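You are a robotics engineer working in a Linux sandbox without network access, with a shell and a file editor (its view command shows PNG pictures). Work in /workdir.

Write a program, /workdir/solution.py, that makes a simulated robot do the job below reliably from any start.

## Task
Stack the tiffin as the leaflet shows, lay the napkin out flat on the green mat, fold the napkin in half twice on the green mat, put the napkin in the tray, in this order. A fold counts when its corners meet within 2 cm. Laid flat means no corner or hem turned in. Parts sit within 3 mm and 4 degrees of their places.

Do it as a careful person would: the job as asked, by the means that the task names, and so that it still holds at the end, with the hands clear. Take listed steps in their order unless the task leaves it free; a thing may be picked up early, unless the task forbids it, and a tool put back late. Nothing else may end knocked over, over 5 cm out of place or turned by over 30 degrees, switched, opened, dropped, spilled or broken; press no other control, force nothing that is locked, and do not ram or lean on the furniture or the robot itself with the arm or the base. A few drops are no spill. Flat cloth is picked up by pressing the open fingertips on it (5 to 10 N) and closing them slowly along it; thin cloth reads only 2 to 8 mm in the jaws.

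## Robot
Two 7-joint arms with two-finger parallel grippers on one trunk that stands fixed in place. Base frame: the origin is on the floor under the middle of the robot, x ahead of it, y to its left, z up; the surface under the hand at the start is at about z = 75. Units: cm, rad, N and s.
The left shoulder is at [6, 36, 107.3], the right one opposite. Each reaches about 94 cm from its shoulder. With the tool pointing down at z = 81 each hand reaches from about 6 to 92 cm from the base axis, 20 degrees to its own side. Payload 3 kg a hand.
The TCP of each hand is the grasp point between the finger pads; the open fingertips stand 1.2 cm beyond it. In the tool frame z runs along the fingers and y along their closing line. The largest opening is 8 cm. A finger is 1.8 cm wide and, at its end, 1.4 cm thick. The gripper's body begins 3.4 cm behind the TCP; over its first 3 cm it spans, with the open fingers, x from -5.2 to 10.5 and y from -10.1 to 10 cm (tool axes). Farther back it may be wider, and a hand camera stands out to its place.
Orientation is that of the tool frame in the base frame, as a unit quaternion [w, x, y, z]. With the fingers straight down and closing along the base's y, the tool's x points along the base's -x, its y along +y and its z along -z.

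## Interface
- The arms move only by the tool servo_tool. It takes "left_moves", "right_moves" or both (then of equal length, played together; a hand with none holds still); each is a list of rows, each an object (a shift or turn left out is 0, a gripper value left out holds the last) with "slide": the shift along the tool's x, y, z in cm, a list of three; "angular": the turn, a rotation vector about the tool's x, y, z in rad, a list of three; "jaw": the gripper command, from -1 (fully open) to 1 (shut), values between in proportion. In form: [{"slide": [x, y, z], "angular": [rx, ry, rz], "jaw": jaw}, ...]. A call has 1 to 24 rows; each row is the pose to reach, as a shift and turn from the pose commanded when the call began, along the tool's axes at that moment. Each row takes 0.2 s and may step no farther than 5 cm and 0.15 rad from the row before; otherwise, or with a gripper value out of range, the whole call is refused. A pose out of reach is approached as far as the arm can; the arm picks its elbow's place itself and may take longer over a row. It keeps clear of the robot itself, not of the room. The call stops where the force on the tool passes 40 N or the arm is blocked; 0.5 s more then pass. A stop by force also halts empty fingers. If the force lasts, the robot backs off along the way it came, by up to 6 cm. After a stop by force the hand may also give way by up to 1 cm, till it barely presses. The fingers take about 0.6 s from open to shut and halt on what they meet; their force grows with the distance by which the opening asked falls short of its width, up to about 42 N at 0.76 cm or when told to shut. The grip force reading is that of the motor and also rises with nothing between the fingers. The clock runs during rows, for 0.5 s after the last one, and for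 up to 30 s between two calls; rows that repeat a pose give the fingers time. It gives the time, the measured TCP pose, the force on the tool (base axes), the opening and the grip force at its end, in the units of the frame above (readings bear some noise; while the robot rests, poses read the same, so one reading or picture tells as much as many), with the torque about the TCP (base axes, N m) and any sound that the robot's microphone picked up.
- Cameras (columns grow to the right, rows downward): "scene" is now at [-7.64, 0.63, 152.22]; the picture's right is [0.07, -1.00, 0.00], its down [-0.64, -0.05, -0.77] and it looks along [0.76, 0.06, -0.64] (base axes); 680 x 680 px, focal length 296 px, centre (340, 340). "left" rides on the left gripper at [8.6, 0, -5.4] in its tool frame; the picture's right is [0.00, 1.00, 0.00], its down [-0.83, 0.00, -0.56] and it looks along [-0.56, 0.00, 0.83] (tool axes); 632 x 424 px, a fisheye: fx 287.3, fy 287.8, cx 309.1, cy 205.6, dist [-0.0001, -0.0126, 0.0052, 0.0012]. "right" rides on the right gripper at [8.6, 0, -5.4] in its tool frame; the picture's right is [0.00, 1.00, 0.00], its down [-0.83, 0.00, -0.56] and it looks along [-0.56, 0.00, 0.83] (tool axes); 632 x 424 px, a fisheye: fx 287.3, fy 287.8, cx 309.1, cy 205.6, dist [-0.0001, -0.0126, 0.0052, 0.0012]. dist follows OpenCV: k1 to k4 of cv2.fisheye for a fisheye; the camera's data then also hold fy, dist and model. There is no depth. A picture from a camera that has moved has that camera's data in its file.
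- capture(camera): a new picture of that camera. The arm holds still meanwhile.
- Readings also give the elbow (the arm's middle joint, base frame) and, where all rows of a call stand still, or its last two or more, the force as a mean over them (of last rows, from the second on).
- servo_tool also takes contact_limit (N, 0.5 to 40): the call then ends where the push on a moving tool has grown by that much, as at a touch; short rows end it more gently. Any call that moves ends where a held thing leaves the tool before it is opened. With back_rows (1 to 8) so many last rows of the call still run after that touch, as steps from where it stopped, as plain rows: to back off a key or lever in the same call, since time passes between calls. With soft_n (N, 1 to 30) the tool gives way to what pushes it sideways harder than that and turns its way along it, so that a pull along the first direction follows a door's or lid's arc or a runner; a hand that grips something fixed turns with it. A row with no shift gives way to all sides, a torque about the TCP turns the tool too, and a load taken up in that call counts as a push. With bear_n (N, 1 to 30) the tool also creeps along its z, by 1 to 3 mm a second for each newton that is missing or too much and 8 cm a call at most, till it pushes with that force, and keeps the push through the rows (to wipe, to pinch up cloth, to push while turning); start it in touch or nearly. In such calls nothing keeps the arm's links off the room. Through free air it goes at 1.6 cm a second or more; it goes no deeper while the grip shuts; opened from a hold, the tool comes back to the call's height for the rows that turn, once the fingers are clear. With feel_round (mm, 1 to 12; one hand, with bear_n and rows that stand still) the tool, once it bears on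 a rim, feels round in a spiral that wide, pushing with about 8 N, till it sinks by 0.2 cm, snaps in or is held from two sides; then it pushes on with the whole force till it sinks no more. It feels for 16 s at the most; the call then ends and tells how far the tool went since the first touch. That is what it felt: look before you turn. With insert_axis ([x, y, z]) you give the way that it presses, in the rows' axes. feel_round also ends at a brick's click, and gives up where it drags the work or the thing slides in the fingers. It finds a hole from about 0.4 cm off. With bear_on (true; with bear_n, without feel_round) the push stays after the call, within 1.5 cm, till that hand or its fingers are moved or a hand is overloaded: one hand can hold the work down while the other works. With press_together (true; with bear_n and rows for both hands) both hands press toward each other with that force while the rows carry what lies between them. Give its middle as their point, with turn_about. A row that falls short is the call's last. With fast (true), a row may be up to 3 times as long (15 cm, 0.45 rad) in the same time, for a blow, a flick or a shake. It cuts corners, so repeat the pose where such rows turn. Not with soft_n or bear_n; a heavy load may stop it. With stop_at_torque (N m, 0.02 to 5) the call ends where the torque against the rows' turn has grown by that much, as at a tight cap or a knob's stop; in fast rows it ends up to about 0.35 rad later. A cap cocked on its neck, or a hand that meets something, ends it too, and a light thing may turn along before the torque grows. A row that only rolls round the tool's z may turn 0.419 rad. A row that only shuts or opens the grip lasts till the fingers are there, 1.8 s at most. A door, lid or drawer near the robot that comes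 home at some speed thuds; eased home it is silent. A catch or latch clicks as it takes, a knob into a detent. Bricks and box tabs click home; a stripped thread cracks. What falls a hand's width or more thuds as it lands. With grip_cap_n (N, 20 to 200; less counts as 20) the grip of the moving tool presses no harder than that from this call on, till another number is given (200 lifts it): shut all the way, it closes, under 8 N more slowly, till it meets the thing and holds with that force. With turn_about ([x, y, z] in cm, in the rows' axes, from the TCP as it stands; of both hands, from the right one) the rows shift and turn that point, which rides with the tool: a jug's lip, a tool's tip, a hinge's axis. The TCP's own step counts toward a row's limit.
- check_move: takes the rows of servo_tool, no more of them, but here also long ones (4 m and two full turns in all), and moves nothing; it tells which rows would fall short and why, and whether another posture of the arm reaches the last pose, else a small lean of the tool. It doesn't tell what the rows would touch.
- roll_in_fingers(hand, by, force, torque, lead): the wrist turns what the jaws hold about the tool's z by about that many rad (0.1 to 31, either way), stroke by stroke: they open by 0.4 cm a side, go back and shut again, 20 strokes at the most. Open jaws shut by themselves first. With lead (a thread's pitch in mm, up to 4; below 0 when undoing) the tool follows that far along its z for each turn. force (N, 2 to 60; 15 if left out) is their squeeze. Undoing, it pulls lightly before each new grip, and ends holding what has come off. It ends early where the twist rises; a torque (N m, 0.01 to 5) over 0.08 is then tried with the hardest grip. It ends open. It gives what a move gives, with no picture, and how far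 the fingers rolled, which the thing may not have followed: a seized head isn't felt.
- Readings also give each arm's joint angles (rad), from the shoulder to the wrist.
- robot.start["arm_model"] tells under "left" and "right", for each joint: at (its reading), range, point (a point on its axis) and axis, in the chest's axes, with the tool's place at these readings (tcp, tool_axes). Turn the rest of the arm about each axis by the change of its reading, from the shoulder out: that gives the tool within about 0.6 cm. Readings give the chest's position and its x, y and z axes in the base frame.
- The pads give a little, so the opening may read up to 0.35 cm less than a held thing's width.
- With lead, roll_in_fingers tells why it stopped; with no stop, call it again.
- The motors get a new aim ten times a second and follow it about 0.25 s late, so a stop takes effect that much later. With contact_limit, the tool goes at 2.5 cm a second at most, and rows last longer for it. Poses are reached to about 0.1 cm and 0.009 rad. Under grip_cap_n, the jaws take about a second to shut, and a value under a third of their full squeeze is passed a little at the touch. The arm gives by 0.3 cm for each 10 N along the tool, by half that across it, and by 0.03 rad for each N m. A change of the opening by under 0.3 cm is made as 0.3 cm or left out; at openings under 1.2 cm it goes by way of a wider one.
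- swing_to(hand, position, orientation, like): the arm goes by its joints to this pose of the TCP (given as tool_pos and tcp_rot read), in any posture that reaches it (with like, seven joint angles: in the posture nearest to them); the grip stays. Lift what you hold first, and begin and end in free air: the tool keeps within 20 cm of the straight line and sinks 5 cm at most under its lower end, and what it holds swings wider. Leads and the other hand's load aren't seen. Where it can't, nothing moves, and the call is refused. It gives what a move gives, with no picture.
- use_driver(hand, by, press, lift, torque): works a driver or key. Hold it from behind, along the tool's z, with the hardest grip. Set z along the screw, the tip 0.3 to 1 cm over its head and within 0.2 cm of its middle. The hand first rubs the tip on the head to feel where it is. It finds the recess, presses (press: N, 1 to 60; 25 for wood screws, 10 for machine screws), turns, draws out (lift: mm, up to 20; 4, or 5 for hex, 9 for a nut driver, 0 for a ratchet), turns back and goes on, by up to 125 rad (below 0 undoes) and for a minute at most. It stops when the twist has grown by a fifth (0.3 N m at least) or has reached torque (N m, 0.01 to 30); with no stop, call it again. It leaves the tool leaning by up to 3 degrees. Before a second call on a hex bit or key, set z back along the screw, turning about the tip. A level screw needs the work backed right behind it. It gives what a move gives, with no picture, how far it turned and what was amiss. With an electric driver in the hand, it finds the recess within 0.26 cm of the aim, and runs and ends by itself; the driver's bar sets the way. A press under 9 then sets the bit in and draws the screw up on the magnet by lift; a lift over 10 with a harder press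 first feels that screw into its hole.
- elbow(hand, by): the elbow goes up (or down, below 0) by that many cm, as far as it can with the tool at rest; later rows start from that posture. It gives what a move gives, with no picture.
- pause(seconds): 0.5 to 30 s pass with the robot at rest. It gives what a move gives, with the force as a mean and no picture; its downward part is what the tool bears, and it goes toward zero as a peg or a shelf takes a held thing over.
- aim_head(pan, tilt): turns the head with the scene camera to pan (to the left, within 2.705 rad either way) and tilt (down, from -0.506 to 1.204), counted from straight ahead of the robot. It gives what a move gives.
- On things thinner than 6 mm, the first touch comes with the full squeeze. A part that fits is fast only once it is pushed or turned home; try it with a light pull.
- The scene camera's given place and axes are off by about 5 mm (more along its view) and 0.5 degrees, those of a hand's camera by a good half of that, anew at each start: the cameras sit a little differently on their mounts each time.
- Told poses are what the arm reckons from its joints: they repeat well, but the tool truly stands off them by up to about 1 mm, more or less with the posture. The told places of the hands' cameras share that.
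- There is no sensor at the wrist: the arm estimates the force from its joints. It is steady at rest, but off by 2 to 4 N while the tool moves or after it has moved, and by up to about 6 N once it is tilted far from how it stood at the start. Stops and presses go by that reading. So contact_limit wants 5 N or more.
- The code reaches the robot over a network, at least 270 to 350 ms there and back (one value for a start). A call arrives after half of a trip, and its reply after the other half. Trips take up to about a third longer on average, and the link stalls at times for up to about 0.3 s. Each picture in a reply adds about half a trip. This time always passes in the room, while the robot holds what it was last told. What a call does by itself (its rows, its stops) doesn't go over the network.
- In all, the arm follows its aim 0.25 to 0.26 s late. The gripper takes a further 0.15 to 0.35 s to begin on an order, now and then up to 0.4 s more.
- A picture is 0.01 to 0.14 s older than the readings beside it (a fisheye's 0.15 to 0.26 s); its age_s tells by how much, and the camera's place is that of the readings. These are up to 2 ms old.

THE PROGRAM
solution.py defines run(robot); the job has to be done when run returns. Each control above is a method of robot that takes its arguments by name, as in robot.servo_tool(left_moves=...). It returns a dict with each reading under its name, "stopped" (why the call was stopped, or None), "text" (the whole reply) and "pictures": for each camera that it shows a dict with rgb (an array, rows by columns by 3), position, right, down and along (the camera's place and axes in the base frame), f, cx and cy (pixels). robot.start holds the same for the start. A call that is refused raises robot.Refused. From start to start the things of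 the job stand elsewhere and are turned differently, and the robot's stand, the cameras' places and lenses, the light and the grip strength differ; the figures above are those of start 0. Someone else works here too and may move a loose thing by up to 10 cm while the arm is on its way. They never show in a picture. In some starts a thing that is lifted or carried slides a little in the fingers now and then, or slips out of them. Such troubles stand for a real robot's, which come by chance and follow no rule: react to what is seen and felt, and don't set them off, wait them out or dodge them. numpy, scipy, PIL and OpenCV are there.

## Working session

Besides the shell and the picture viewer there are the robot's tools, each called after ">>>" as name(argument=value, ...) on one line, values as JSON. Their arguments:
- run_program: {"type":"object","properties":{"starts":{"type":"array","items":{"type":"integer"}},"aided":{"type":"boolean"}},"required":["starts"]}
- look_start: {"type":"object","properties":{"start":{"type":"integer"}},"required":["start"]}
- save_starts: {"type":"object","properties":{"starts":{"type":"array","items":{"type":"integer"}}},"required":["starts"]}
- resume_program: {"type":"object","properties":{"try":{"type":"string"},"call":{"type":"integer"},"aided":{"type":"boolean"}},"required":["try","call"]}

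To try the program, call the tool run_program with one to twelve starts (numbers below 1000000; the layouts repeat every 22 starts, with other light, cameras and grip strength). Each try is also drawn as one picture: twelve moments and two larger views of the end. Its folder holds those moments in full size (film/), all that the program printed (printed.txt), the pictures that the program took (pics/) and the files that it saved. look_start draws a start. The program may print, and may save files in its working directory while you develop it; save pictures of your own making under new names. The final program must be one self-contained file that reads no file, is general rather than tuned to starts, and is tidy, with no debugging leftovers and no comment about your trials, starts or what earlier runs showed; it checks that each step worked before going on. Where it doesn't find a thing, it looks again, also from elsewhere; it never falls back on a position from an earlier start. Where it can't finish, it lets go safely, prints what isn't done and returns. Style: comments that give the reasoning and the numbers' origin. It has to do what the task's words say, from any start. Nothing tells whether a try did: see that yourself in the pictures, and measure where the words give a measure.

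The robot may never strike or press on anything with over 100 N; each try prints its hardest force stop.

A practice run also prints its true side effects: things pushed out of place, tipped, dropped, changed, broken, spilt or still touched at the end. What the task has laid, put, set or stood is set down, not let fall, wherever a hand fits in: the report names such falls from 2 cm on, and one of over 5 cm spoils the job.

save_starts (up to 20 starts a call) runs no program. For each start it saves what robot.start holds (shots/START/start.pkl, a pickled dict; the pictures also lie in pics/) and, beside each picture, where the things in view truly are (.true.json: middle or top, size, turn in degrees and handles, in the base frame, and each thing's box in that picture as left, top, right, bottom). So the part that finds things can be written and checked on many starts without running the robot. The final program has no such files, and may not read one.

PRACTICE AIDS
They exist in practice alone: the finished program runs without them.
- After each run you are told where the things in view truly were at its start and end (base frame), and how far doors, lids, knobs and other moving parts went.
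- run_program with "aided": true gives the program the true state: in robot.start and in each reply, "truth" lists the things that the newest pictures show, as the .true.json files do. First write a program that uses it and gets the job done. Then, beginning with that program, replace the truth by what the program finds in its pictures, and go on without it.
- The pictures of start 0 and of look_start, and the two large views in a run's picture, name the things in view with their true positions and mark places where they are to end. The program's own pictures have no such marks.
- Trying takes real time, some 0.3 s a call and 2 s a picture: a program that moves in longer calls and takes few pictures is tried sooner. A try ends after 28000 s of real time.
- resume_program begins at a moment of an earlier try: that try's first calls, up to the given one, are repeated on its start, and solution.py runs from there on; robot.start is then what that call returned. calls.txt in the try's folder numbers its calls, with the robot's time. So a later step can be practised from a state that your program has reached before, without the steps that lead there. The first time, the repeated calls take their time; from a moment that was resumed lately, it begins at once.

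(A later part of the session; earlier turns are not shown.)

```bash
cd /workdir; cat dev/xa.py; for s in 178 180; do echo "=== $s"; cut -c1-170 runs/076_start$s/log.txt | head -150; done
```

```text
# ======== dev only: logging wrappers round the final program
np.set_printoptions(suppress=True, linewidth=200)
import os, re, traceback
m_ = re.search(r'start(\d+)', os.getcwd()); START = int(m_[1]) if m_ else 0
def _r(x):
    if isinstance(x, (np.ndarray, np.floating, float)): return np.round(x, 2)
    if isinstance(x, dict): return {k: _r(v) for k, v in x.items()}
    if isinstance(x, (tuple, list)): return '(' + ' '.join(str(_r(v)) for v in x) + ')'
    return x
def log(*a):
    with open('log.txt', 'a') as f:
        f.write(' '.join(str(_r(x)) for x in a).replace('array', '') + '\n')
def truth(r, name, key='centre'):
    for t in r.get('truth', []) or []:
        if t['name'] == name and key in t:
            return t
def safe(f):
    def g(*a, **k):
        try: return f(*a, **k)
        except Exception: log('   logfail', traceback.format_exc()[-200:].replace('\n', ' '))
    return g
NPIC = [0]; NOW = [0.0]; CLOTH_ON = [False]
@safe
def log_pic(r, hand):
    t = truth(r, 'napkin')
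    if not CLOTH_ON[0]:
        log('  tpic%d' % NPIC[0], hand[0], 't%d' % NOW[0], [(t['name'], np.round(t.get('centre', t.get('top')), 2)) for t in r.get('truth', []) or [] if ('tin' in t['name'] or 'lid' in t['name'] or 'carrier' in t['name']) and ('centre' in t or 'top' in t)])
    elif t:
        c = np.array(t['own_corners'])
        log('  pic%d' % NPIC[0], hand[0], 't%d' % NOW[0], ' '.join('%.1f,%.1f,%.1f' % (p[0], p[1], p[2] - 75.2) for p in c), 'open', t['lies_open'], 'top %.1f' % (t['top_z'] - 75.2), 'sides', np.round(np.linalg.norm(c - np.roll(c, -1, 0), axis=1), 1), 'max %.1f' % np.linalg.norm(c[:, None] - c, axis=-1).max())
def picture(self, hand):
    r = self.arms.robot.capture(camera=hand); NPIC[0] += 1
    log_pic(r, hand)
    return Picture(r['pictures'][hand], self.arms.at[hand], self.arms.width(hand), self.mounts[hand])
Cell.picture = picture
def peek(self, tag):
    log('   @', tag)
    self.cell.picture(min(HANDS, key=lambda h: self.arms.at[h][2] + 0.1 * abs(self.arms.at[h][1])))
STATE = {'flip': {h: False for h in HANDS}, 'things': {}}
@safe
def log_reply(self, r):
    NOW[0] = r['time_s']
    extra = [l for l in r['text'].split('\n') if not l.startswith(('left_', 'right_', 'time_s', 'chest', 'head', 'taken', 'left joints', 'right joints', 'truth', 'stops so far'))]
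    if extra and r.get('stopped') is not None and 'changed by as much' not in r['stopped'] or (extra and not r.get('stopped') and hasattr(self, 'reply')):
        log('   !!', r.get('time_s'), str(extra)[:300], r['left_tool_pos'], r['right_tool_pos'])
    for h in HANDS:
        q = r[h + '_joint angles']; flip = abs(q[0]) > 1.5 and abs(q[2]) > 1.5 or q[5] < 0
        if flip != STATE['flip'][h]: log('   FLIP', h, flip, r['time_s'], r[h + '_tool_pos'], q)
        STATE['flip'][h] = flip
    for t in r.get('truth', []) or []:
        name = t['name']
        if 'centre' in t and (name in ('tiffin leaflet', 'tray') or CLOTH_ON[0] and name != 'napkin'):
            if name in STATE['things'] and dist(t['centre'], STATE['things'][name][0]) > 0.15: log('   MOVED', name, STATE['things'][name], t['centre'], r['time_s'])
            STATE['things'][name] = t['centre'], r['time_s']
_note = Arms.note
def note(self, r):
    log_reply(self, r)
    return _note(self, r)
Arms.note = note
_call = Arms.call
def call(self, control, goals, **arguments):
    def logged(**k):
        try: return control(**k)
        except self.robot.Refused as e:
            log('   REFUSED', NOW[0], str(e)[:200]); raise
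    if 'like' in arguments: log('   SWING', arguments['hand'], self.reply[arguments['hand'] + '_joint angles'])
    return _call(self, logged, goals, **arguments)
Arms.call = call
def wrap(cls, name, before=None, after=None):
    f = getattr(cls, name)
    def g(self, *a, **k):
        if before: safe(before)(self, *a)
        r = f(self, *a, **k)
        if after: safe(after)(self, r, *a)
        return r
    setattr(cls, name, g)
for n_ in ('open_up', 'turn_over', 'lay_again', 'fold_across', 'fold_along', 'put_in_tray'):
    wrap(Napkin, n_, lambda self, *a, n=n_: log('>', n, 't%d' % NOW[0]), lambda self, r, *a, n=n_: r is False and log('   <', n, r))
for n_ in ('gather', 'lay', 'hang_up', 'stroke'):
    wrap(Fingers, n_, None, lambda self, r, *a, n=n_: (n != 'stroke' or not r) and log('   .', n, r, [round(self.arms.width(h), 2) for h in HANDS]))
wrap(Fingers, 'drag', lambda self, spot, shift, *a: log('drag', shift))
wrap(Square, '__init__', None, lambda s, r, sight: log('square', sight.area, s.fit, s.excess, s.gaps.reshape(4, -1).max(1), s.gaps[::14], s.gaps.sum(), 'rough', s.roughness, 'shear', s.shear))
wrap(Strip, '__init__', None, lambda s, r, *a: log('strip', s.corners.ravel(), s.lengths, s.gaps, s.excess, 'S', s.fit, s.overhang, s.tips.ravel()))
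wrap(Quarter, '__init__', None, lambda s, r, sight, stripes, side, *a: log('quarter', s.corners.ravel(), s.lengths, s.gaps, s.excess, 'S', s.fit, 'side', side, s.tip - s.open_corner))
wrap(Napkin, 'true_up', lambda self, hidden: log('hidden', np.ravel(hidden), 'shift', self.shift), lambda self, r, *a: log('spread', r[1]))
wrap(Napkin, 'stroke_out', None, lambda self, r, sq, k: log('   stroke', k, sq.gaps[k], r))
wrap(Napkin, 'iron', lambda self, c, out, z: z > CLOTH + 0.2 and peek(self, 'preiron'), lambda self, r, *a: peek(self, 'ironed'))
TOWING = [False]
wrap(Napkin, 'tow', lambda self, *a: TOWING.__setitem__(0, True), lambda self, r, *a: (TOWING.__setitem__(0, False), log('   tow turn', r, 'tray', self.tray)))
wrap(Fingers, 'gather', None, lambda self, r, *a: TOWING[0] and peek(self, 'taken'))
wrap(Fingers, 'open_on', lambda self, *a: TOWING[0] and peek(self, 'released'))
wrap(Tiffin, 'put_on', None, lambda self, r, name: log('> put_on', name, r, 't%d' % NOW[0], self.axis))
wrap(Tiffin, 'look_round', None, lambda self, r, hand: log('> look_round', hand, r, self.axis, self.bail, self.count, self.places))
wrap(Tiffin, 'set_in', None, lambda self, r, put, *a: log('   set_in', r, 'high', self.arms.at[self.hand][2] - put[2]))
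wrap(Tiffin, 'press_home', None, lambda self, r: (log('> press_home', r, 't%d' % NOW[0]), self.cell.picture(self.hand)))
wrap(Napkin, 'finish', lambda self: (CLOTH_ON.__setitem__(0, True), log('mat', self.cell.mat, 'mounts', [list(np.round(self.cell.mounts[h], 4)) for h in HANDS].__repr__().replace('np.float64', ''))))
_passes = Napkin.passes
def passes(self, step, *faults):
    r = _passes(self, step, *faults)
    if step or r: log('PASS' if max(faults) < 1 else 'LENIENT' if r else 'REJECT', step, np.array(faults), 't%d' % NOW[0])
    if step == 2: return r or max(faults) < 2.2
    if step == 3: return r and NOW[0] > PATIENCE - 200
    return r
Napkin.passes = passes
_stack = Tiffin.stack
def stack(self):
    try: _stack(self)
    except Exception:
        log('TIFFIN FAILED', traceback.format_exc()[-700:])
        Fingers(self.cell).put_down()
        if self.axis is None: self.axis, self.bail = self.cell.mat[:2] + (-8.5, 24.5), 0.0
        self.count = 4; self.note_obstacles()
Tiffin.stack = stack
_put_on = Tiffin.put_on
def put_on(self, name):
    if NOW[0] > 650: raise GiveUp('tiffin time')
    return _put_on(self, name)
Tiffin.put_on = put_on
_finish = Napkin.finish
def finish(self):
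    for _ in range(4):
        try: return _finish(self)
        except GiveUp as e:
            if NOW[0] > PATIENCE: raise
            log('GIVEUP', e)
        except Exception: log('CRASH', traceback.format_exc()[-1200:])
        self.fingers.put_down()
Napkin.finish = finish
_run = run
def run(robot):
    try: _run(robot)
    except Exception: log('CRASH', traceback.format_exc()[-1200:])
    log('END', NOW[0])
print = log
=== 178
  tpic1 l t6 ((rice tin [56.4 43.  77.3]) (dal tin [72.5 27.  77.3]) (stew tin [70.7 41.3 77.3]) (tiffin lid [84.5 35.  76.7]) (tiffin carrier [58.7 27.  82. ]))
  tpic2 l t9 ((rice tin [56.4 43.  77.3]) (dal tin [72.5 27.  77.3]) (stew tin [70.7 41.3 77.3]) (tiffin lid [84.5 35.  76.7]) (tiffin carrier [58.7 27.  82. ]))
  tpic3 l t14 ((rice tin [56.4 43.  77.3]) (dal tin [72.5 27.  77.3]) (stew tin [70.7 41.3 77.3]) (tiffin lid [84.5 35.  76.7]) (tiffin carrier [58.7 27.  82. ]))
  tpic4 l t18 ((rice tin [56.4 43.  77.3]) (dal tin [72.5 27.  77.3]) (stew tin [70.7 41.3 77.3]) (tiffin lid [84.5 35.  76.7]) (tiffin carrier [58.7 27.  82. ]))
  tpic5 l t22 ((rice tin [56.4 43.  77.3]) (dal tin [72.5 27.  77.3]) (stew tin [70.7 41.3 77.3]) (tiffin lid [84.5 35.  76.7]) (tiffin carrier [58.7 27.  82. ]))
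  tpic6 r t32 ((rice tin [56.4 43.  77.3]) (dal tin [72.5 27.  77.3]) (stew tin [70.7 41.3 77.3]) (tiffin lid [84.5 35.  76.7]) (spice box lid [73.5 69.  76.8]) (tiffin c
  tpic7 r t37 ((rice tin [56.4 43.  77.3]) (dal tin [72.5 27.  77.3]) (stew tin [70.7 41.3 77.3]) (tiffin lid [84.5 35.  76.7]) (spice box lid [73.5 69.  76.8]) (tiffin c
  tpic8 r t42 ((rice tin [56.4 43.  77.3]) (dal tin [72.5 27.  77.3]) (stew tin [70.7 41.3 77.3]) (tiffin lid [84.5 35.  76.7]) (tiffin carrier [58.7 27.  82. ]) (spice b
  tpic9 r t46 ((rice tin [56.4 43.  77.3]) (dal tin [72.5 27.  77.3]) (stew tin [70.7 41.3 77.3]) (tiffin lid [84.5 35.  76.7]) (tiffin carrier [58.7 27.  82. ]) (spice b
  tpic10 l t56 ((rice tin [56.4 43.  77.3]) (dal tin [72.5 27.  77.3]) (stew tin [70.7 41.3 77.3]) (tiffin lid [84.5 35.  76.7]) (tiffin carrier [58.7 27.  82. ]) (spice 
  tpic11 l t60 ((rice tin [56.4 43.  77.3]) (dal tin [72.5 27.  77.3]) (stew tin [70.7 41.3 77.3]) (tiffin lid [84.5 35.  76.7]) (tiffin carrier [58.7 27.  82. ]))
  tpic12 l t64 ((rice tin [56.4 43.  77.3]) (dal tin [72.5 27.  77.3]) (stew tin [70.7 41.3 77.3]) (tiffin lid [84.5 35.  76.7]) (tiffin carrier [58.7 27.  82. ]))
> look_round left True [58.01 27.05] 0.01 0 {'dal tin': ([72.49, 27.15]), 'stew tin': ([70.69, 41.3 ]), 'rice tin': ([56.39, 42.95]), 'lid': ([84.44, 35.1 ])}
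  tpic13 l t72 ((rice tin [56.4 43.  77.3]) (dal tin [72.5 27.  77.3]) (stew tin [70.7 41.3 77.3]) (tiffin lid [84.5 35.  76.7]) (tiffin carrier [58.7 27.  82. ]) (spice 
  tpic14 l t81 ((rice tin [58.  26.9 95.1]) (dal tin [72.5 27.  77.3]) (stew tin [70.7 41.3 77.3]) (tiffin lid [84.5 35.  76.7]) (tiffin carrier [58.7 27.  82. ]))
   set_in True high -0.01
  tpic15 l t102 ((rice tin [58.  27.  77.6]) (dal tin [72.5 27.  77.3]) (stew tin [70.7 41.3 77.3]) (tiffin lid [84.5 35.  76.7]) (tiffin carrier [58.6 27.  82. ]))
> put_on rice tin True t102 [58.01 27.05]
  tpic16 l t107 ((rice tin [58.  27.  77.6]) (dal tin [72.5 27.  77.3]) (stew tin [70.7 41.3 77.3]) (tiffin lid [84.5 35.  76.7]) (tiffin carrier [58.6 27.  82. ]))
  tpic17 l t122 ((rice tin [58.  27.  77.6]) (dal tin [58.1 27.  95.1]) (stew tin [70.7 41.3 77.3]) (tiffin lid [84.5 35.  76.7]) (tiffin carrier [58.6 27.  82. ]))
   set_in True high -0.01
  tpic18 l t140 ((rice tin [58.  27.  77.6]) (dal tin [58.  27.  81.5]) (stew tin [70.7 41.3 77.3]) (tiffin lid [84.5 35.  76.7]) (tiffin carrier [58.6 27.  82. ]))
> put_on dal tin True t140 [58.01 27.05]
  tpic19 l t149 ((rice tin [58.  27.  77.6]) (dal tin [58.  27.  81.5]) (stew tin [70.7 41.3 77.3]) (tiffin lid [84.5 35.  76.7]) (tiffin carrier [58.6 27.  82. ]) (spice
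  tpic20 l t158 ((rice tin [58.  27.  77.6]) (dal tin [58.  27.  81.5]) (stew tin [58.1 27.  95.1]) (tiffin lid [84.5 35.  76.7]) (tiffin carrier [58.6 27.  82. ]))
   set_in True high 0.01
  tpic21 l t174 ((rice tin [58.  27.  77.6]) (dal tin [58.  27.  81.5]) (stew tin [58.  26.9 85.4]) (tiffin lid [84.5 35.  76.7]) (tiffin carrier [58.6 27.  82. ]))
> put_on stew tin True t174 [58.01 27.05]
  tpic22 l t179 ((rice tin [58.  27.  77.6]) (dal tin [58.  27.  81.5]) (stew tin [58.  26.9 85.4]) (tiffin lid [84.5 35.  76.7]) (tiffin carrier [58.6 27.  82. ]) (spice
  tpic23 l t190 ((rice tin [58.  27.  77.6]) (dal tin [58.  27.  81.5]) (stew tin [58.  26.9 85.4]) (tiffin lid [57.8 27.1 95.6]) (tiffin carrier [58.6 27.  82. ]))
   set_in True high 0.0
  tpic24 l t200 ((rice tin [58.  27.  77.6]) (dal tin [58.  27.  81.5]) (stew tin [58.  27.  85.4]) (tiffin lid [57.9 27.  88.7]) (tiffin carrier [58.6 27.  82. ]))
> put_on lid True t200 [58.01 27.05]
> press_home True t210
  tpic25 l t210 ((rice tin [58.  27.  77.6]) (dal tin [58.  27.  81.5]) (stew tin [58.  26.9 85.4]) (tiffin lid [57.9 27.  88.7]) (tiffin carrier [58.6 27.  82. ]))
mat [66.54  2.55  0.   32.38 34.86] mounts [[(-0.0063), (0.0998), (0.5257), (0.0017), (0.0044), (-0.0027)], [(0.021), (0.045), (0.1156), (0.0073), (0.0067), (-0.0014)]]
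  pic26 r t217 83.0,-24.0,0.1 88.5,-30.8,-0.1 91.6,-40.3,-0.1 76.8,-33.1,-0.1 open 0.26 top 5.5 sides [ 8.7 10.  16.5 11. ] max 18.4
  pic27 r t220 83.0,-24.0,0.1 88.5,-30.8,-0.1 91.6,-40.3,-0.1 76.8,-33.1,-0.1 open 0.26 top 5.5 sides [ 8.7 10.  16.5 11. ] max 18.4
> open_up t220
   . gather True (0.0 0.22)
  pic28 l t252 64.8,-5.0,0.1 64.9,9.1,0.3 58.6,-7.6,0.1 46.3,-10.5,2.3 open 0.39 top 4.8 sides [14.1 17.8 12.8 19.4] max 27.1
   . gather True (0.27 0.22)
   . hang_up 24.22 (0.27 0.22)
   . lay True (0.26 0.22)
  pic29 r t301 73.4,10.3,1.3 68.7,16.1,0.2 56.8,-8.5,0.4 75.9,-8.6,1.1 open 0.55 top 4.3 sides [ 7.5 27.3 19.1 19.1] max 27.3
   . gather True (0.26 0.22)
   . hang_up 26.39 (0.26 0.22)
   . lay True (0.26 0.22)
  pic30 r t360 76.7,13.9,0.7 67.7,10.1,0.4 75.2,-15.1,0.5 57.1,-2.5,0.6 open 0.5 top 2.7 sides [ 9.8 26.3 22.1 25.6] max 29.0
> open_up t360
   . gather True (3.51 0.38)
  pic31 l t389 72.9,5.6,0.1 64.3,-2.7,0.3 43.9,-12.4,4.0 58.7,-3.8,0.9 open 0.43 top 4.0 sides [12.  22.9 17.4 17. ] max 34.4
   . gather True (0.59 0.26)
   . hang_up 26.53 (0.27 0.26)
   . lay True (0.26 0.26)
  pic32 r t439 71.3,20.1,0.9 68.7,6.7,0.2 72.3,-15.5,0.8 58.4,-3.2,0.7 open 0.49 top 3.9 sides [13.7 22.5 18.6 26.6] max 35.6
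   . gather True (0.26 0.49)
   . hang_up 22.96 (0.26 0.18)
   . lay True (0.26 0.2)
  pic33 r t499 66.8,10.8,0.5 72.7,2.1,2.1 64.3,-8.1,0.2 77.1,-13.3,0.7 open 0.34 top 2.7 sides [10.6 13.3 13.8 26.2] max 26.2
> open_up t499
   . gather True (3.46 0.83)
  pic34 l t534 54.5,-0.3,0.1 69.6,-6.0,0.1 53.4,1.0,0.1 44.4,-12.0,3.8 open 0.39 top 4.7 sides [16.1 17.6 16.2 15.9] max 26.2
   . gather True (0.2 0.33)
   . hang_up 29.89 (0.2 0.33)
   FLIP left True 570.0 (68.79 12.03 79.2) (-2.23 -0.82 2.63 1.87 0.68 0.33 1.54)
   . lay True (0.2 0.33)
  pic35 r t587 57.5,-2.3,1.1 77.4,13.8,2.5 59.6,-4.3,0.2 77.0,-16.0,-0.1 open 0.46 top 2.7 sides [25.6 25.5 21.  23.9] max 29.9
   . gather True (0.2 0.23)
   !! 606.1 ['left hand out of reach, approached as far as the arm can: row 3 (row 3: the arm would meet the other arm; short by 0.9 cm and 0.017 rad)', 'right hand out o
   . hang_up 20.84 (0.2 0.23)
   FLIP left False 621.2 (70.38 9.48 79.25) (0.56 0.77 -0.17 1.81 -0.05 0.3 2.07)
   . lay True (0.2 0.23)
   SWING right (0.54 0.37 -1.17 1.98 0.39 1.04 -0.81)
  pic36 r t651 80.9,-11.6,0.1 77.2,9.3,0.1 52.7,10.8,0.2 55.6,-15.0,0.7 open 0.84 top 2.9 sides [21.2 24.5 26.  25.5] max 36.0
square 596.53 0.81 0.28 [0.75 1.33 3.82 4.32] [0.08 1.33 1.49 4.32] 60.61 rough 3.6 shear 1.06
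> turn_over t651
< truncated lines 215-254 >
...0.18] 0.48 S 1.0 -0.27 [ 76.59 -12.47  75.96  14.95]
PASS 1 [-0.19  0.28  0.22  0.44  0.  ] t1180
   @ ironed
  pic44 r t1198 76.2,-12.3,0.1 74.8,14.3,2.2 75.2,15.1,0.6 75.1,-11.3,0.7 open 0.48 top 2.2 sides [26.7  1.8 26.4  1.6] max 27.4
   @ ironed
  pic45 l t1221 76.2,-12.3,0.1 75.5,14.8,1.5 75.3,15.2,0.5 75.1,-11.3,0.7 open 0.48 top 1.5 sides [27.1  1.1 26.5  1.6] max 27.5
> fold_along t1221
   . gather True (0.27 7.79)
   @ preiron
  pic46 l t1281 76.3,-12.7,0.1 76.0,-12.8,0.5 75.9,-12.0,1.9 75.0,-11.2,0.5 open 0.25 top 2.0 sides [0.5 1.6 1.8 2. ] max 2.0
   @ ironed
  pic47 r t1306 76.0,-12.6,0.1 75.6,-12.7,0.6 75.9,-12.3,1.6 75.0,-11.2,0.4 open 0.25 top 1.9 sides [0.6 1.1 1.9 1.7] max 1.9
hidden [ 76.59 -12.47  76.29 -11.76] shift -0.6
  pic48 r t1326 76.0,-12.6,0.1 75.6,-12.7,0.6 75.8,-12.3,1.7 75.0,-11.2,0.4 open 0.25 top 1.9 sides [0.6 1.2 1.9 1.7] max 1.9
quarter [ 63.57   0.95  63.56 -12.08  75.85 -12.14  76.29   0.7 ] [13.03 12.29 12.85 12.72] [0.31 0.03 0.1  0.2 ] 0.24 S 1.0 side 1.0 [0.19 0.08]
spread 0.81
PASS 2 [0.45 0.59 0.26 0.24 0.  ] t1326
> put_in_tray t1326
  pic49 r t1329 76.0,-12.6,0.1 75.6,-12.7,0.6 75.8,-12.3,1.7 75.0,-11.2,0.4 open 0.25 top 1.9 sides [0.6 1.2 1.9 1.7] max 1.9
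   . gather True (7.84 0.81)
   @ taken
  pic50 r t1355 76.0,-12.4,0.1 75.1,-12.4,0.6 75.7,-11.9,1.8 74.9,-11.0,0.4 open 0.23 top 3.5 sides [1.  1.4 1.8 1.8] max 1.8
   @ released
  pic51 r t1374 50.9,-25.1,0.4 52.3,-24.7,1.3 51.9,-25.4,2.1 51.9,-26.7,1.2 open 0.19 top 4.3 sides [1.7 1.1 1.6 2. ] max 2.0
   tow turn 2.86 tray ([ 59.4  -30.67] -0.31)
  pic52 r t1395 51.2,-25.0,0.4 52.8,-24.5,1.1 52.6,-25.1,2.3 51.7,-26.8,1.2 open 0.22 top 3.6 sides [1.8 1.4 2.2 2. ] max 2.6
  pic53 r t1397 51.2,-25.0,0.4 52.8,-24.5,1.1 52.6,-25.1,2.3 51.7,-26.8,1.2 open 0.22 top 3.6 sides [1.8 1.4 2.2 2. ] max 2.6
quarter [ 50.55 -23.39  52.02 -37.82  61.11 -39.96  64.16 -28.24] [14.51  9.34 12.11 14.45] [1.99 0.12 0.94 0.23] 0.4 S 0.88 side 1.0 [-1.12 -1.63]
LENIENT 3 [0.34 1.16 0.95 1.31 1.24 0.33] t1397
Not done, or not within measure: laying the folded napkin in the tray.
END 1401.5
=== 180
  tpic1 l t6 ((rice tin [56.5 44.5 77.3]) (dal tin [72.6 27.  77.3]) (stew tin [70.  43.7 77.3]) (tiffin lid [85.9 33.6 76.7]) (tiffin carrier [58.7 27.  82. ]))
  tpic2 l t9 ((rice tin [56.5 44.5 77.3]) (dal tin [72.6 27.  77.3]) (stew tin [70.  43.7 77.3]) (tiffin lid [85.9 33.6 76.7]) (tiffin carrier [58.7 27.  82. ]))
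  tpic3 l t14 ((rice tin [56.5 44.5 77.3]) (dal tin [72.6 27.  77.3]) (stew tin [70.  43.7 77.3]) (tiffin lid [85.9 33.6 76.7]) (tiffin carrier [58.7 27.  82. ]))
  tpic4 l t18 ((rice tin [56.5 44.5 77.3]) (dal tin [72.6 27.  77.3]) (stew tin [70.  43.7 77.3]) (tiffin lid [85.9 33.6 76.7]) (tiffin carrier [58.7 27.  82. ]))
  tpic5 l t22 ((rice tin [56.5 44.5 77.3]) (dal tin [72.6 27.  77.3]) (stew tin [70.  43.7 77.3]) (tiffin lid [85.9 33.6 76.7]) (tiffin carrier [58.7 27.  82. ]))
  tpic6 r t32 ((rice tin [56.5 44.5 77.3]) (dal tin [72.6 27.  77.3]) (stew tin [70.  43.7 77.3]) (tiffin lid [85.9 33.6 76.7]) (spice box lid [73.5 69.  76.8]) (tiffin c
  tpic7 r t37 ((rice tin [56.5 44.5 77.3]) (dal tin [72.6 27.  77.3]) (stew tin [70.  43.7 77.3]) (tiffin lid [85.9 33.6 76.7]) (spice box lid [73.5 69.  76.8]) (tiffin c
  tpic8 r t42 ((rice tin [56.5 44.5 77.3]) (dal tin [72.6 27.  77.3]) (stew tin [70.  43.7 77.3]) (tiffin lid [85.9 33.6 76.7]) (tiffin carrier [58.7 27.  82. ]) (spice b
  tpic9 r t46 ((rice tin [56.5 44.5 77.3]) (dal tin [72.6 27.  77.3]) (stew tin [70.  43.7 77.3]) (tiffin lid [85.9 33.6 76.7]) (tiffin carrier [58.7 27.  82. ]) (spice b
  tpic10 l t56 ((rice tin [56.5 44.5 77.3]) (dal tin [72.6 27.  77.3]) (stew tin [70.  43.7 77.3]) (tiffin lid [85.9 33.6 76.7]) (tiffin carrier [58.7 27.  82. ]) (spice 
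  tpic11 l t60 ((rice tin [56.5 44.5 77.3]) (dal tin [72.6 27.  77.3]) (stew tin [70.  43.7 77.3]) (tiffin lid [85.9 33.6 76.7]) (tiffin carrier [58.7 27.  82. ]))
  tpic12 l t64 ((rice tin [56.5 44.5 77.3]) (dal tin [72.6 27.  77.3]) (stew tin [70.  43.7 77.3]) (tiffin lid [85.9 33.6 76.7]) (tiffin carrier [58.7 27.  82. ]))
> look_round left True [58.05 26.97] 0.0 0 {'dal tin': ([72.55, 27.03]), 'stew tin': ([70.05, 43.63]), 'rice tin': ([56.6 , 44.33]), 'lid': ([85.95, 33.53])}
  tpic13 l t72 ((rice tin [56.5 44.5 77.3]) (dal tin [72.6 27.  77.3]) (stew tin [70.  43.7 77.3]) (tiffin lid [85.9 33.6 76.7]) (tiffin carrier [58.7 27.  82. ]) (spice 
  tpic14 l t81 ((rice tin [58.1 27.1 95.1]) (dal tin [72.6 27.  77.3]) (stew tin [70.  43.7 77.3]) (tiffin lid [85.9 33.6 76.7]) (tiffin carrier [58.7 27.  82. ]))
   set_in True high 0.31
  tpic15 l t101 ((rice tin [58.1 27.1 77.6]) (dal tin [72.6 27.  77.3]) (stew tin [70.  43.7 77.3]) (tiffin lid [85.9 33.6 76.7]) (tiffin carrier [58.7 27.1 82. ]))
> put_on rice tin True t101 [58.05 26.97]
  tpic16 l t106 ((rice tin [58.1 27.1 77.6]) (dal tin [72.6 27.  77.3]) (stew tin [70.  43.7 77.3]) (tiffin lid [85.9 33.6 76.7]) (tiffin carrier [58.7 27.1 82. ]) (spice
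  tpic17 l t116 ((rice tin [58.1 27.1 77.6]) (dal tin [58.1 26.8 95.2]) (stew tin [70.  43.7 77.3]) (tiffin lid [85.9 33.6 76.7]) (tiffin carrier [58.7 27.1 82. ]))
   set_in True high -0.04
  tpic18 l t134 ((rice tin [58.1 27.  77.6]) (dal tin [58.1 27.  81.5]) (stew tin [70.  43.7 77.3]) (tiffin lid [85.9 33.6 76.7]) (tiffin carrier [58.7 26.9 82. ]))
> put_on dal tin True t134 [58.05 26.97]
  tpic19 l t138 ((rice tin [58.1 27.  77.6]) (dal tin [58.1 27.  81.5]) (stew tin [64.6 46.3 77.3]) (tiffin lid [85.9 33.6 76.7]) (tiffin carrier [58.7 26.9 82. ]) (spice
> put_on stew tin False t138 [58.05 26.97]
  tpic20 l t144 ((rice tin [58.1 27.  77.6]) (dal tin [58.1 27.  81.5]) (stew tin [64.6 46.3 77.3]) (tiffin lid [85.9 33.6 76.7]) (tiffin carrier [58.7 26.9 82. ]) (spice
  tpic21 l t148 ((rice tin [58.1 27.  77.6]) (dal tin [58.1 27.  81.5]) (stew tin [64.6 46.3 77.3]) (tiffin lid [85.9 33.6 76.7]) (tiffin carrier [58.7 26.9 82. ]))
  tpic22 l t152 ((rice tin [58.1 27.  77.6]) (dal tin [58.1 27.  81.5]) (stew tin [64.6 46.3 77.3]) (tiffin lid [85.9 33.6 76.7]) (tiffin carrier [58.7 26.9 82. ]))
> look_round left True [58.1 27. ] -0.01 2 {'stew tin': ([64.65, 46.13]), 'lid': ([85.9 , 33.48])}
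  tpic23 l t161 ((rice tin [58.1 27.  77.6]) (dal tin [58.1 27.  81.5]) (stew tin [64.6 46.3 77.3]) (tiffin lid [85.9 33.6 76.7]) (tiffin carrier [58.7 26.9 82. ]) (spice
  tpic24 l t170 ((rice tin [58.1 27.  77.6]) (dal tin [58.1 27.  81.5]) (stew tin [58.2 27.  95. ]) (tiffin lid [85.9 33.6 76.7]) (tiffin carrier [58.7 26.9 82. ]))
   set_in True high 0.02
  tpic25 l t186 ((rice tin [58.1 27.  77.6]) (dal tin [58.1 26.9 81.5]) (stew tin [58.2 26.9 85.4]) (tiffin lid [85.9 33.6 76.7]) (tiffin carrier [58.7 26.9 82. ]))
> put_on stew tin True t186 [58.1 27. ]
  tpic26 l t191 ((rice tin [58.1 27.  77.6]) (dal tin [58.1 26.9 81.5]) (stew tin [58.2 26.9 85.4]) (tiffin lid [85.9 33.6 76.7]) (tiffin carrier [58.7 26.9 82. ]) (spice
  tpic27 l t201 ((rice tin [58.1 27.  77.6]) (dal tin [58.1 26.9 81.5]) (stew tin [58.2 26.9 85.4]) (tiffin lid [58.  27.  95.7]) (tiffin carrier [58.7 26.9 82. ]))
   set_in True high 0.0
  tpic28 l t211 ((rice tin [58.1 27.  77.6]) (dal tin [58.1 27.  81.5]) (stew tin [58.1 27.  85.4]) (tiffin lid [58.  27.  88.7]) (tiffin carrier [58.7 26.9 82. ]))
> put_on lid True t211 [58.1 27. ]
> press_home True t221
  tpic29 l t221 ((rice tin [58.1 27.  77.6]) (dal tin [58.1 26.9 81.5]) (stew tin [58.1 27.  85.4]) (tiffin lid [58.1 27.1 88.7]) (tiffin carrier [58.7 26.9 82. ]))
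mat [66.5   2.43 -0.   32.33 34.85] mounts [[(-0.2992), (0.2694), (0.2237), (0.0049), (-0.0006), (-0.004)], [(0.4345), (-0.0773), (0.0251), (0.0048), (-0.001), (0.0003)]]
  pic30 r t228 83.0,-24.0,0.1 88.5,-30.9,-0.1 91.6,-40.3,-0.1 76.7,-33.1,-0.1 open 0.26 top 5.5 sides [ 8.8  9.9 16.5 11.1] max 18.4
  pic31 r t231 83.0,-24.0,0.1 88.5,-30.9,-0.1 91.6,-40.3,-0.1 76.7,-33.1,-0.1 open 0.26 top 5.5 sides [ 8.8  9.9 16.5 11.1] max 18.4
> open_up t231
   . gather True (0.0 0.22)
  pic32 l t264 65.6,-0.3,0.1 63.8,10.8,0.1 59.9,-7.9,0.1 46.7,-10.2,2.0 open 0.37 top 5.1 sides [11.2 19.1 13.5 21.4] max 27.1
   . gather True (0.38 0.22)
   . hang_up 23.69 (0.26 0.22)
   . lay True (0.26 0.22)
  pic33 r t312 67.7,10.3,0.2 67.7,16.1,0.1 56.0,-5.8,0.4 73.7,-9.4,1.1 open 0.54 top 4.7 sides [ 5.8 24.8 18.1 20.6] max 26.2
   . gather True (0.26 0.22)
   . hang_up 25.31 (0.26 0.22)
   . lay True (0.26 0.22)
  pic34 r t370 68.5,15.0,0.8 67.7,10.8,0.8 76.8,-14.3,0.6 58.8,-2.1,0.8 open 0.51 top 2.6 sides [ 4.3 26.7 21.7 19.7] max 30.5
> open_up t370
   . gather True (3.52 0.86)
   !! 390.4 ['stopped in row 4 (right hand): the held thing left the tool; the commanded pose is now the measured one'] (56.04 66.02 102.0) (76.46 -9.91 87.89)
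  pic35 r t399 68.5,15.0,0.8 67.6,10.5,0.7 76.8,-13.9,1.3 58.9,-2.1,0.8 open 0.52 top 2.4 sides [ 4.6 26.1 21.4 19.6] max 30.1
  pic36 r t402 68.5,15.0,0.8 67.6,10.5,0.7 76.8,-13.9,1.3 58.9,-2.1,0.8 open 0.52 top 2.4 sides [ 4.6 26.1 21.4 19.6] max 30.1
> open_up t402
   . gather True (3.52 0.22)
  pic37 l t431 72.6,5.9,0.2 61.8,2.8,0.1 45.1,-11.6,5.0 61.7,-4.0,0.1 open 0.33 top 5.0 sides [11.2 22.6 18.9 14.7] max 32.9
   . gather True (0.3 0.22)
   . hang_up 27.53 (0.3 0.22)
   . lay True (0.3 0.22)
  pic38 r t481 74.3,19.0,0.1 65.7,6.9,0.1 76.5,-15.2,0.1 66.8,4.3,0.9 open 0.3 top 4.2 sides [14.8 24.6 21.8 16.5] max 34.3
  pic39 r t498 74.3,19.1,0.1 65.9,7.0,0.1 76.4,-15.2,0.1 66.9,4.3,0.9 open 0.3 top 3.2 sides [14.7 24.6 21.7 16.6] max 34.4
  pic40 r t501 74.3,19.1,0.1 65.9,7.0,0.1 76.4,-15.2,0.1 66.9,4.3,0.9 open 0.3 top 3.2 sides [14.7 24.6 21.7 16.6] max 34.4
> open_up t501
   . gather True (4.5 0.26)
  pic41 l t530 59.9,2.1,0.4 44.5,-11.7,2.4 58.4,-7.5,0.6 43.3,-12.4,2.6 open 0.25 top 4.6 sides [20.8 14.6 16.  22.2] max 22.2
  pic42 r t548 59.9,2.1,0.4 47.2,-14.6,2.9 58.5,-7.5,0.6 42.2,-11.7,1.8 open 0.26 top 4.6 sides [21.1 13.5 16.9 22.5] max 22.5
  pic43 r t551 59.9,2.1,0.4 47.2,-14.6,2.9 58.5,-7.5,0.6 42.2,-11.7,1.8 open 0.26 top 4.6 sides [21.1 13.5 16.9 22.5] max 22.5
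> open_up t551
   . gather True (8.0 0.18)
  pic44 l t581 44.7,-12.0,3.0 64.5,-2.2,0.1 68.6,3.2,1.0 63.5,2.0,0.1 open 0.27 top 5.3 sides [22.3  6.8  5.3 23.6] max 28.4
   . gather True (0.3 0.18)
   . hang_up 23.82 (0.29 0.18)
   . lay True (0.29 0.18)
  pic45 r t630 75.0,-14.5,0.1 74.7,10.1,0.6 64.0,13.7,0.7 71.7,10.4,0.1 open 0.28 top 5.1 sides [24.6 11.3  8.4 25.1] max 30.3
  pic46 r t647 75.0,-14.5,0.1 75.6,10.2,0.1 64.0,13.7,0.7 71.7,10.4,0.0 open 0.29 top 4.3 sides [24.7 12.1  8.4 25.1] max 30.3
  pic47 r t650 75.0,-14.5,0.1 75.6,10.2,0.1 64.0,13.7,0.7 71.7,10.4,0.0 open 0.29 top 4.3 sides [24.7 12.1  8.4 25.1] max 30.3
> open_up t650
   . gather True (4.5 0.56)
  pic48 l t679 44.8,-11.8,2.4 55.5,6.3,1.7 72.3,-0.8,2.3 62.8,-2.6,1.7 open 0.42 top 3.6 sides [21.  18.2  9.7 20.2] max 29.6
   . gather True (0.3 0.22)
   . hang_up 29.94 (0.29 0.22)
   . lay True (0.29 0.22)
  pic49 r t727 74.8,-14.2,0.5 60.4,4.4,1.6 75.4,14.1,1.4 62.4,5.2,0.8 open 0.35 top 3.7 sides [23.5 17.9 15.8 23. ] max 28.3
   SWING right (0.53 0.36 -1.16 1.99 0.37 1.04 -0.79)
  pic50 r t748 74.8,-14.2,0.5 60.4,4.4,1.6 76.7,14.8,0.8 62.4,5.2,0.8 open 0.37 top 2.2 sides [23.5 19.4 17.2 23. ] max 29.1
> open_up t748
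   . gather True (4.48 0.3)
  pic51 l t778 45.5,-11.3,2.2 58.0,4.8,1.3 69.8,2.6,0.7 59.3,3.0,0.6 open 0.33 top 4.4 sides [20.4 12.  10.5 19.9] max 28.0
   . gather True (0.22 0.29)
   . hang_up 29.9 (0.21 0.29)
   . lay True (0.21 0.29)
  pic52 r t827 75.2,-14.6,0.5 63.3,4.0,0.3 76.0,14.6,2.3 63.0,3.7,1.2 open 0.33 top 4.8 sides [22.1 16.7 17.  22. ] max 29.3
  pic53 r t845 75.2,-14.6,0.5 63.3,4.1,0.3 77.3,14.2,0.9 63.0,3.7,1.2 open 0.35 top 3.1 sides [22.2 17.3 17.7 22. ] max 28.9
> open_up t845
   . gather True (4.51 0.27)
  pic54 l t877 45.8,-10.9,3.5 63.0,-5.4,1.7 66.2,9.8,0.1 62.5,-1.7,0.1 open 0.37 top 4.8 sides [18.1 15.6 12.1 19.4] max 29.3
   . gather True (0.54 0.26)
   . hang_up 20.26 (0.3 0.26)
   . lay True (0.3 0.26)
  pic55 r t925 76.4,-11.2,0.1 75.5,9.0,2.4 61.6,19.2,1.2 74.1,11.3,0.1 open 0.35 top 4.1 sides [20.4 17.3 14.8 22.6] max 33.8
  pic56 r t943 76.5,-11.3,0.1 77.1,8.3,1.9 61.6,19.2,1.2 74.1,11.3,0.1 open 0.37 top 3.3 sides [19.7 19.  14.8 22.7] max 34.0
  pic57 r t946 76.5,-11.3,0.1 77.1,8.3,1.9 61.6,19.2,1.2 74.1,11.3,0.1 open 0.37 top 3.3 sides [19.7 19.  14.8 22.7] max 34.0
> open_up t946
   . gather True (4.5 0.35)
  pic58 l t974 45.3,-11.7,2.0 58.2,1.6,0.2 64.3,5.9,0.6 59.1,2.7,1.6 open 0.3 top 4.7 sides [18.6  7.5  6.2 19.9] max 25.9
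   . gather True (0.77 0.34)
   . hang_up 27.17 (0.21 0.34)
   . lay True (0.22 0.34)
  pic59 r t1031 72.1,-17.2,1.0 56.6,-3.0,2.3 70.4,18.7,0.1 63.1,5.3,1.1 open 0.58 top 3.4 sides [21.1 25.8 15.3 24.2] max 36.0
   . gather True (0.21 0.13)
   . hang_up 29.94 (0.21 0.1)
   . lay True (0.22 0.1)
  pic60 r t1097 53.7,9.1,0.3 50.8,5.1,2.0 71.4,20.2,0.1 60.6,9.2,1.3 open 0.39 top 2.5 sides [ 5.2 25.6 15.5  7. ] max 25.6
  pic61 r t1100 53.7,9.1,0.3 50.8,5.1,2.0 71.4,20.2,0.1 60.6,9.2,1.3 open 0.39 top 2.5 sides [ 5.2 25.6 15.5  7. ] max 25.6
> open_up t1100
   . gather True (4.51 0.42)
  pic62 l t1130 57.9,-9.3,0.0 41.9,-10.1,3.8 59.0,5.4,0.1 51.0,-7.5,3.8 open 0.28 top 4.7 sides [16.5 23.4 15.6  8.1] max 23.4
   . gather True (0.27 0.38)
   . hang_up 22.05 (0.27 0.38)
   . lay True (0.29 0.38)
  pic63 r t1181 56.4,-16.6,-0.1 71.7,-12.7,1.9 75.7,10.5,3.7 55.0,10.1,1.1 open 0.72 top 3.7 sides [15.9 23.6 20.9 26.8] max 33.5
  pic64 r t1199 56.4,-16.6,-0.1 71.7,-12.5,1.9 74.6,12.2,2.5 55.0,10.1,1.1 open 0.74 top 2.5 sides [16.  24.9 19.8 26.8] max 34.2
square 542.54 0.72 1.15 [0.68 3.28 4.98 4.89] [0.68 0.45 4.98 4.89] 82.5 rough 4.15 shear 3.37
> turn_over t1199
   . gather True (0.19 1.1)
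   . hang_up 22.97 (0.18 1.12)
   . lay True (0.18 1.12)
  pic65 r t1282 77.0,-13.0,0.6 51.4,-10.4,2.0 51.4,15.0,1.0 77.6,13.7,0.7 open 0.95 top 2.0 sides [25.8 25.4 26.2 26.7] max 37.9
square 700.94 1.0 0.14 [0.68 1.09 0.49 0.63] [0.68 1.09 0.49 0.61] 18.53 rough 0.91 shear -0.89
   stroke 14 1.09 True
  pic66 r t1304 77.0,-13.0,0.6 51.4,-10.5,1.6 51.4,15.0,1.0 77.6,13.7,0.7 open 0.94 top 1.6 sides [25.7 25.5 26.2 26.7] max 37.9
square 695.64 1.0 0.12 [0.69 0.78 0.5  0.7 ] [0.62 0.78 0.46 0.7 ] 18.04 rough 0.65 shear -1.11
PASS 0 [0.65] t1304
> fold_across t1304
   . gather True (0.19 0.19)
   . lay True (0.19 0.19)
  pic67 r t1373 75.8,-13.1,0.7 74.4,-11.0,0.1 75.3,14.8,0.1 75.9,13.3,1.4 open 0.5 top 1.4 sides [ 2.6 25.8  2.1 26.4] max 27.9
strip [ 62.92  14.41  62.92 -12.34  75.92 -12.82  75.92  14.41] [26.74 13.01 27.22 13.  ] [0.12 0.14 0.13 0.73] 0.37 S 1.0 -0.43 [ 75.97 -13.21  76.04  14.01]
PASS 1 [0.01 0.37 0.49 0.34 0.  ] t1373
   @ ironed
  pic68 r t1390 75.7,-12.9,0.9 74.4,-11.0,0.1 75.3,14.8,0.1 75.8,13.2,1.4 open 0.5 top 1.4 sides [ 2.4 25.8  2.1 26.1] max 27.7
   @ ironed
  pic69 l t1413 75.7,-13.0,0.9 74.4,-11.0,0.1 75.3,14.9,0.1 76.0,14.0,1.0 open 0.51 top 1.3 sides [ 2.5 25.9  1.5 27. ] max 27.9
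```

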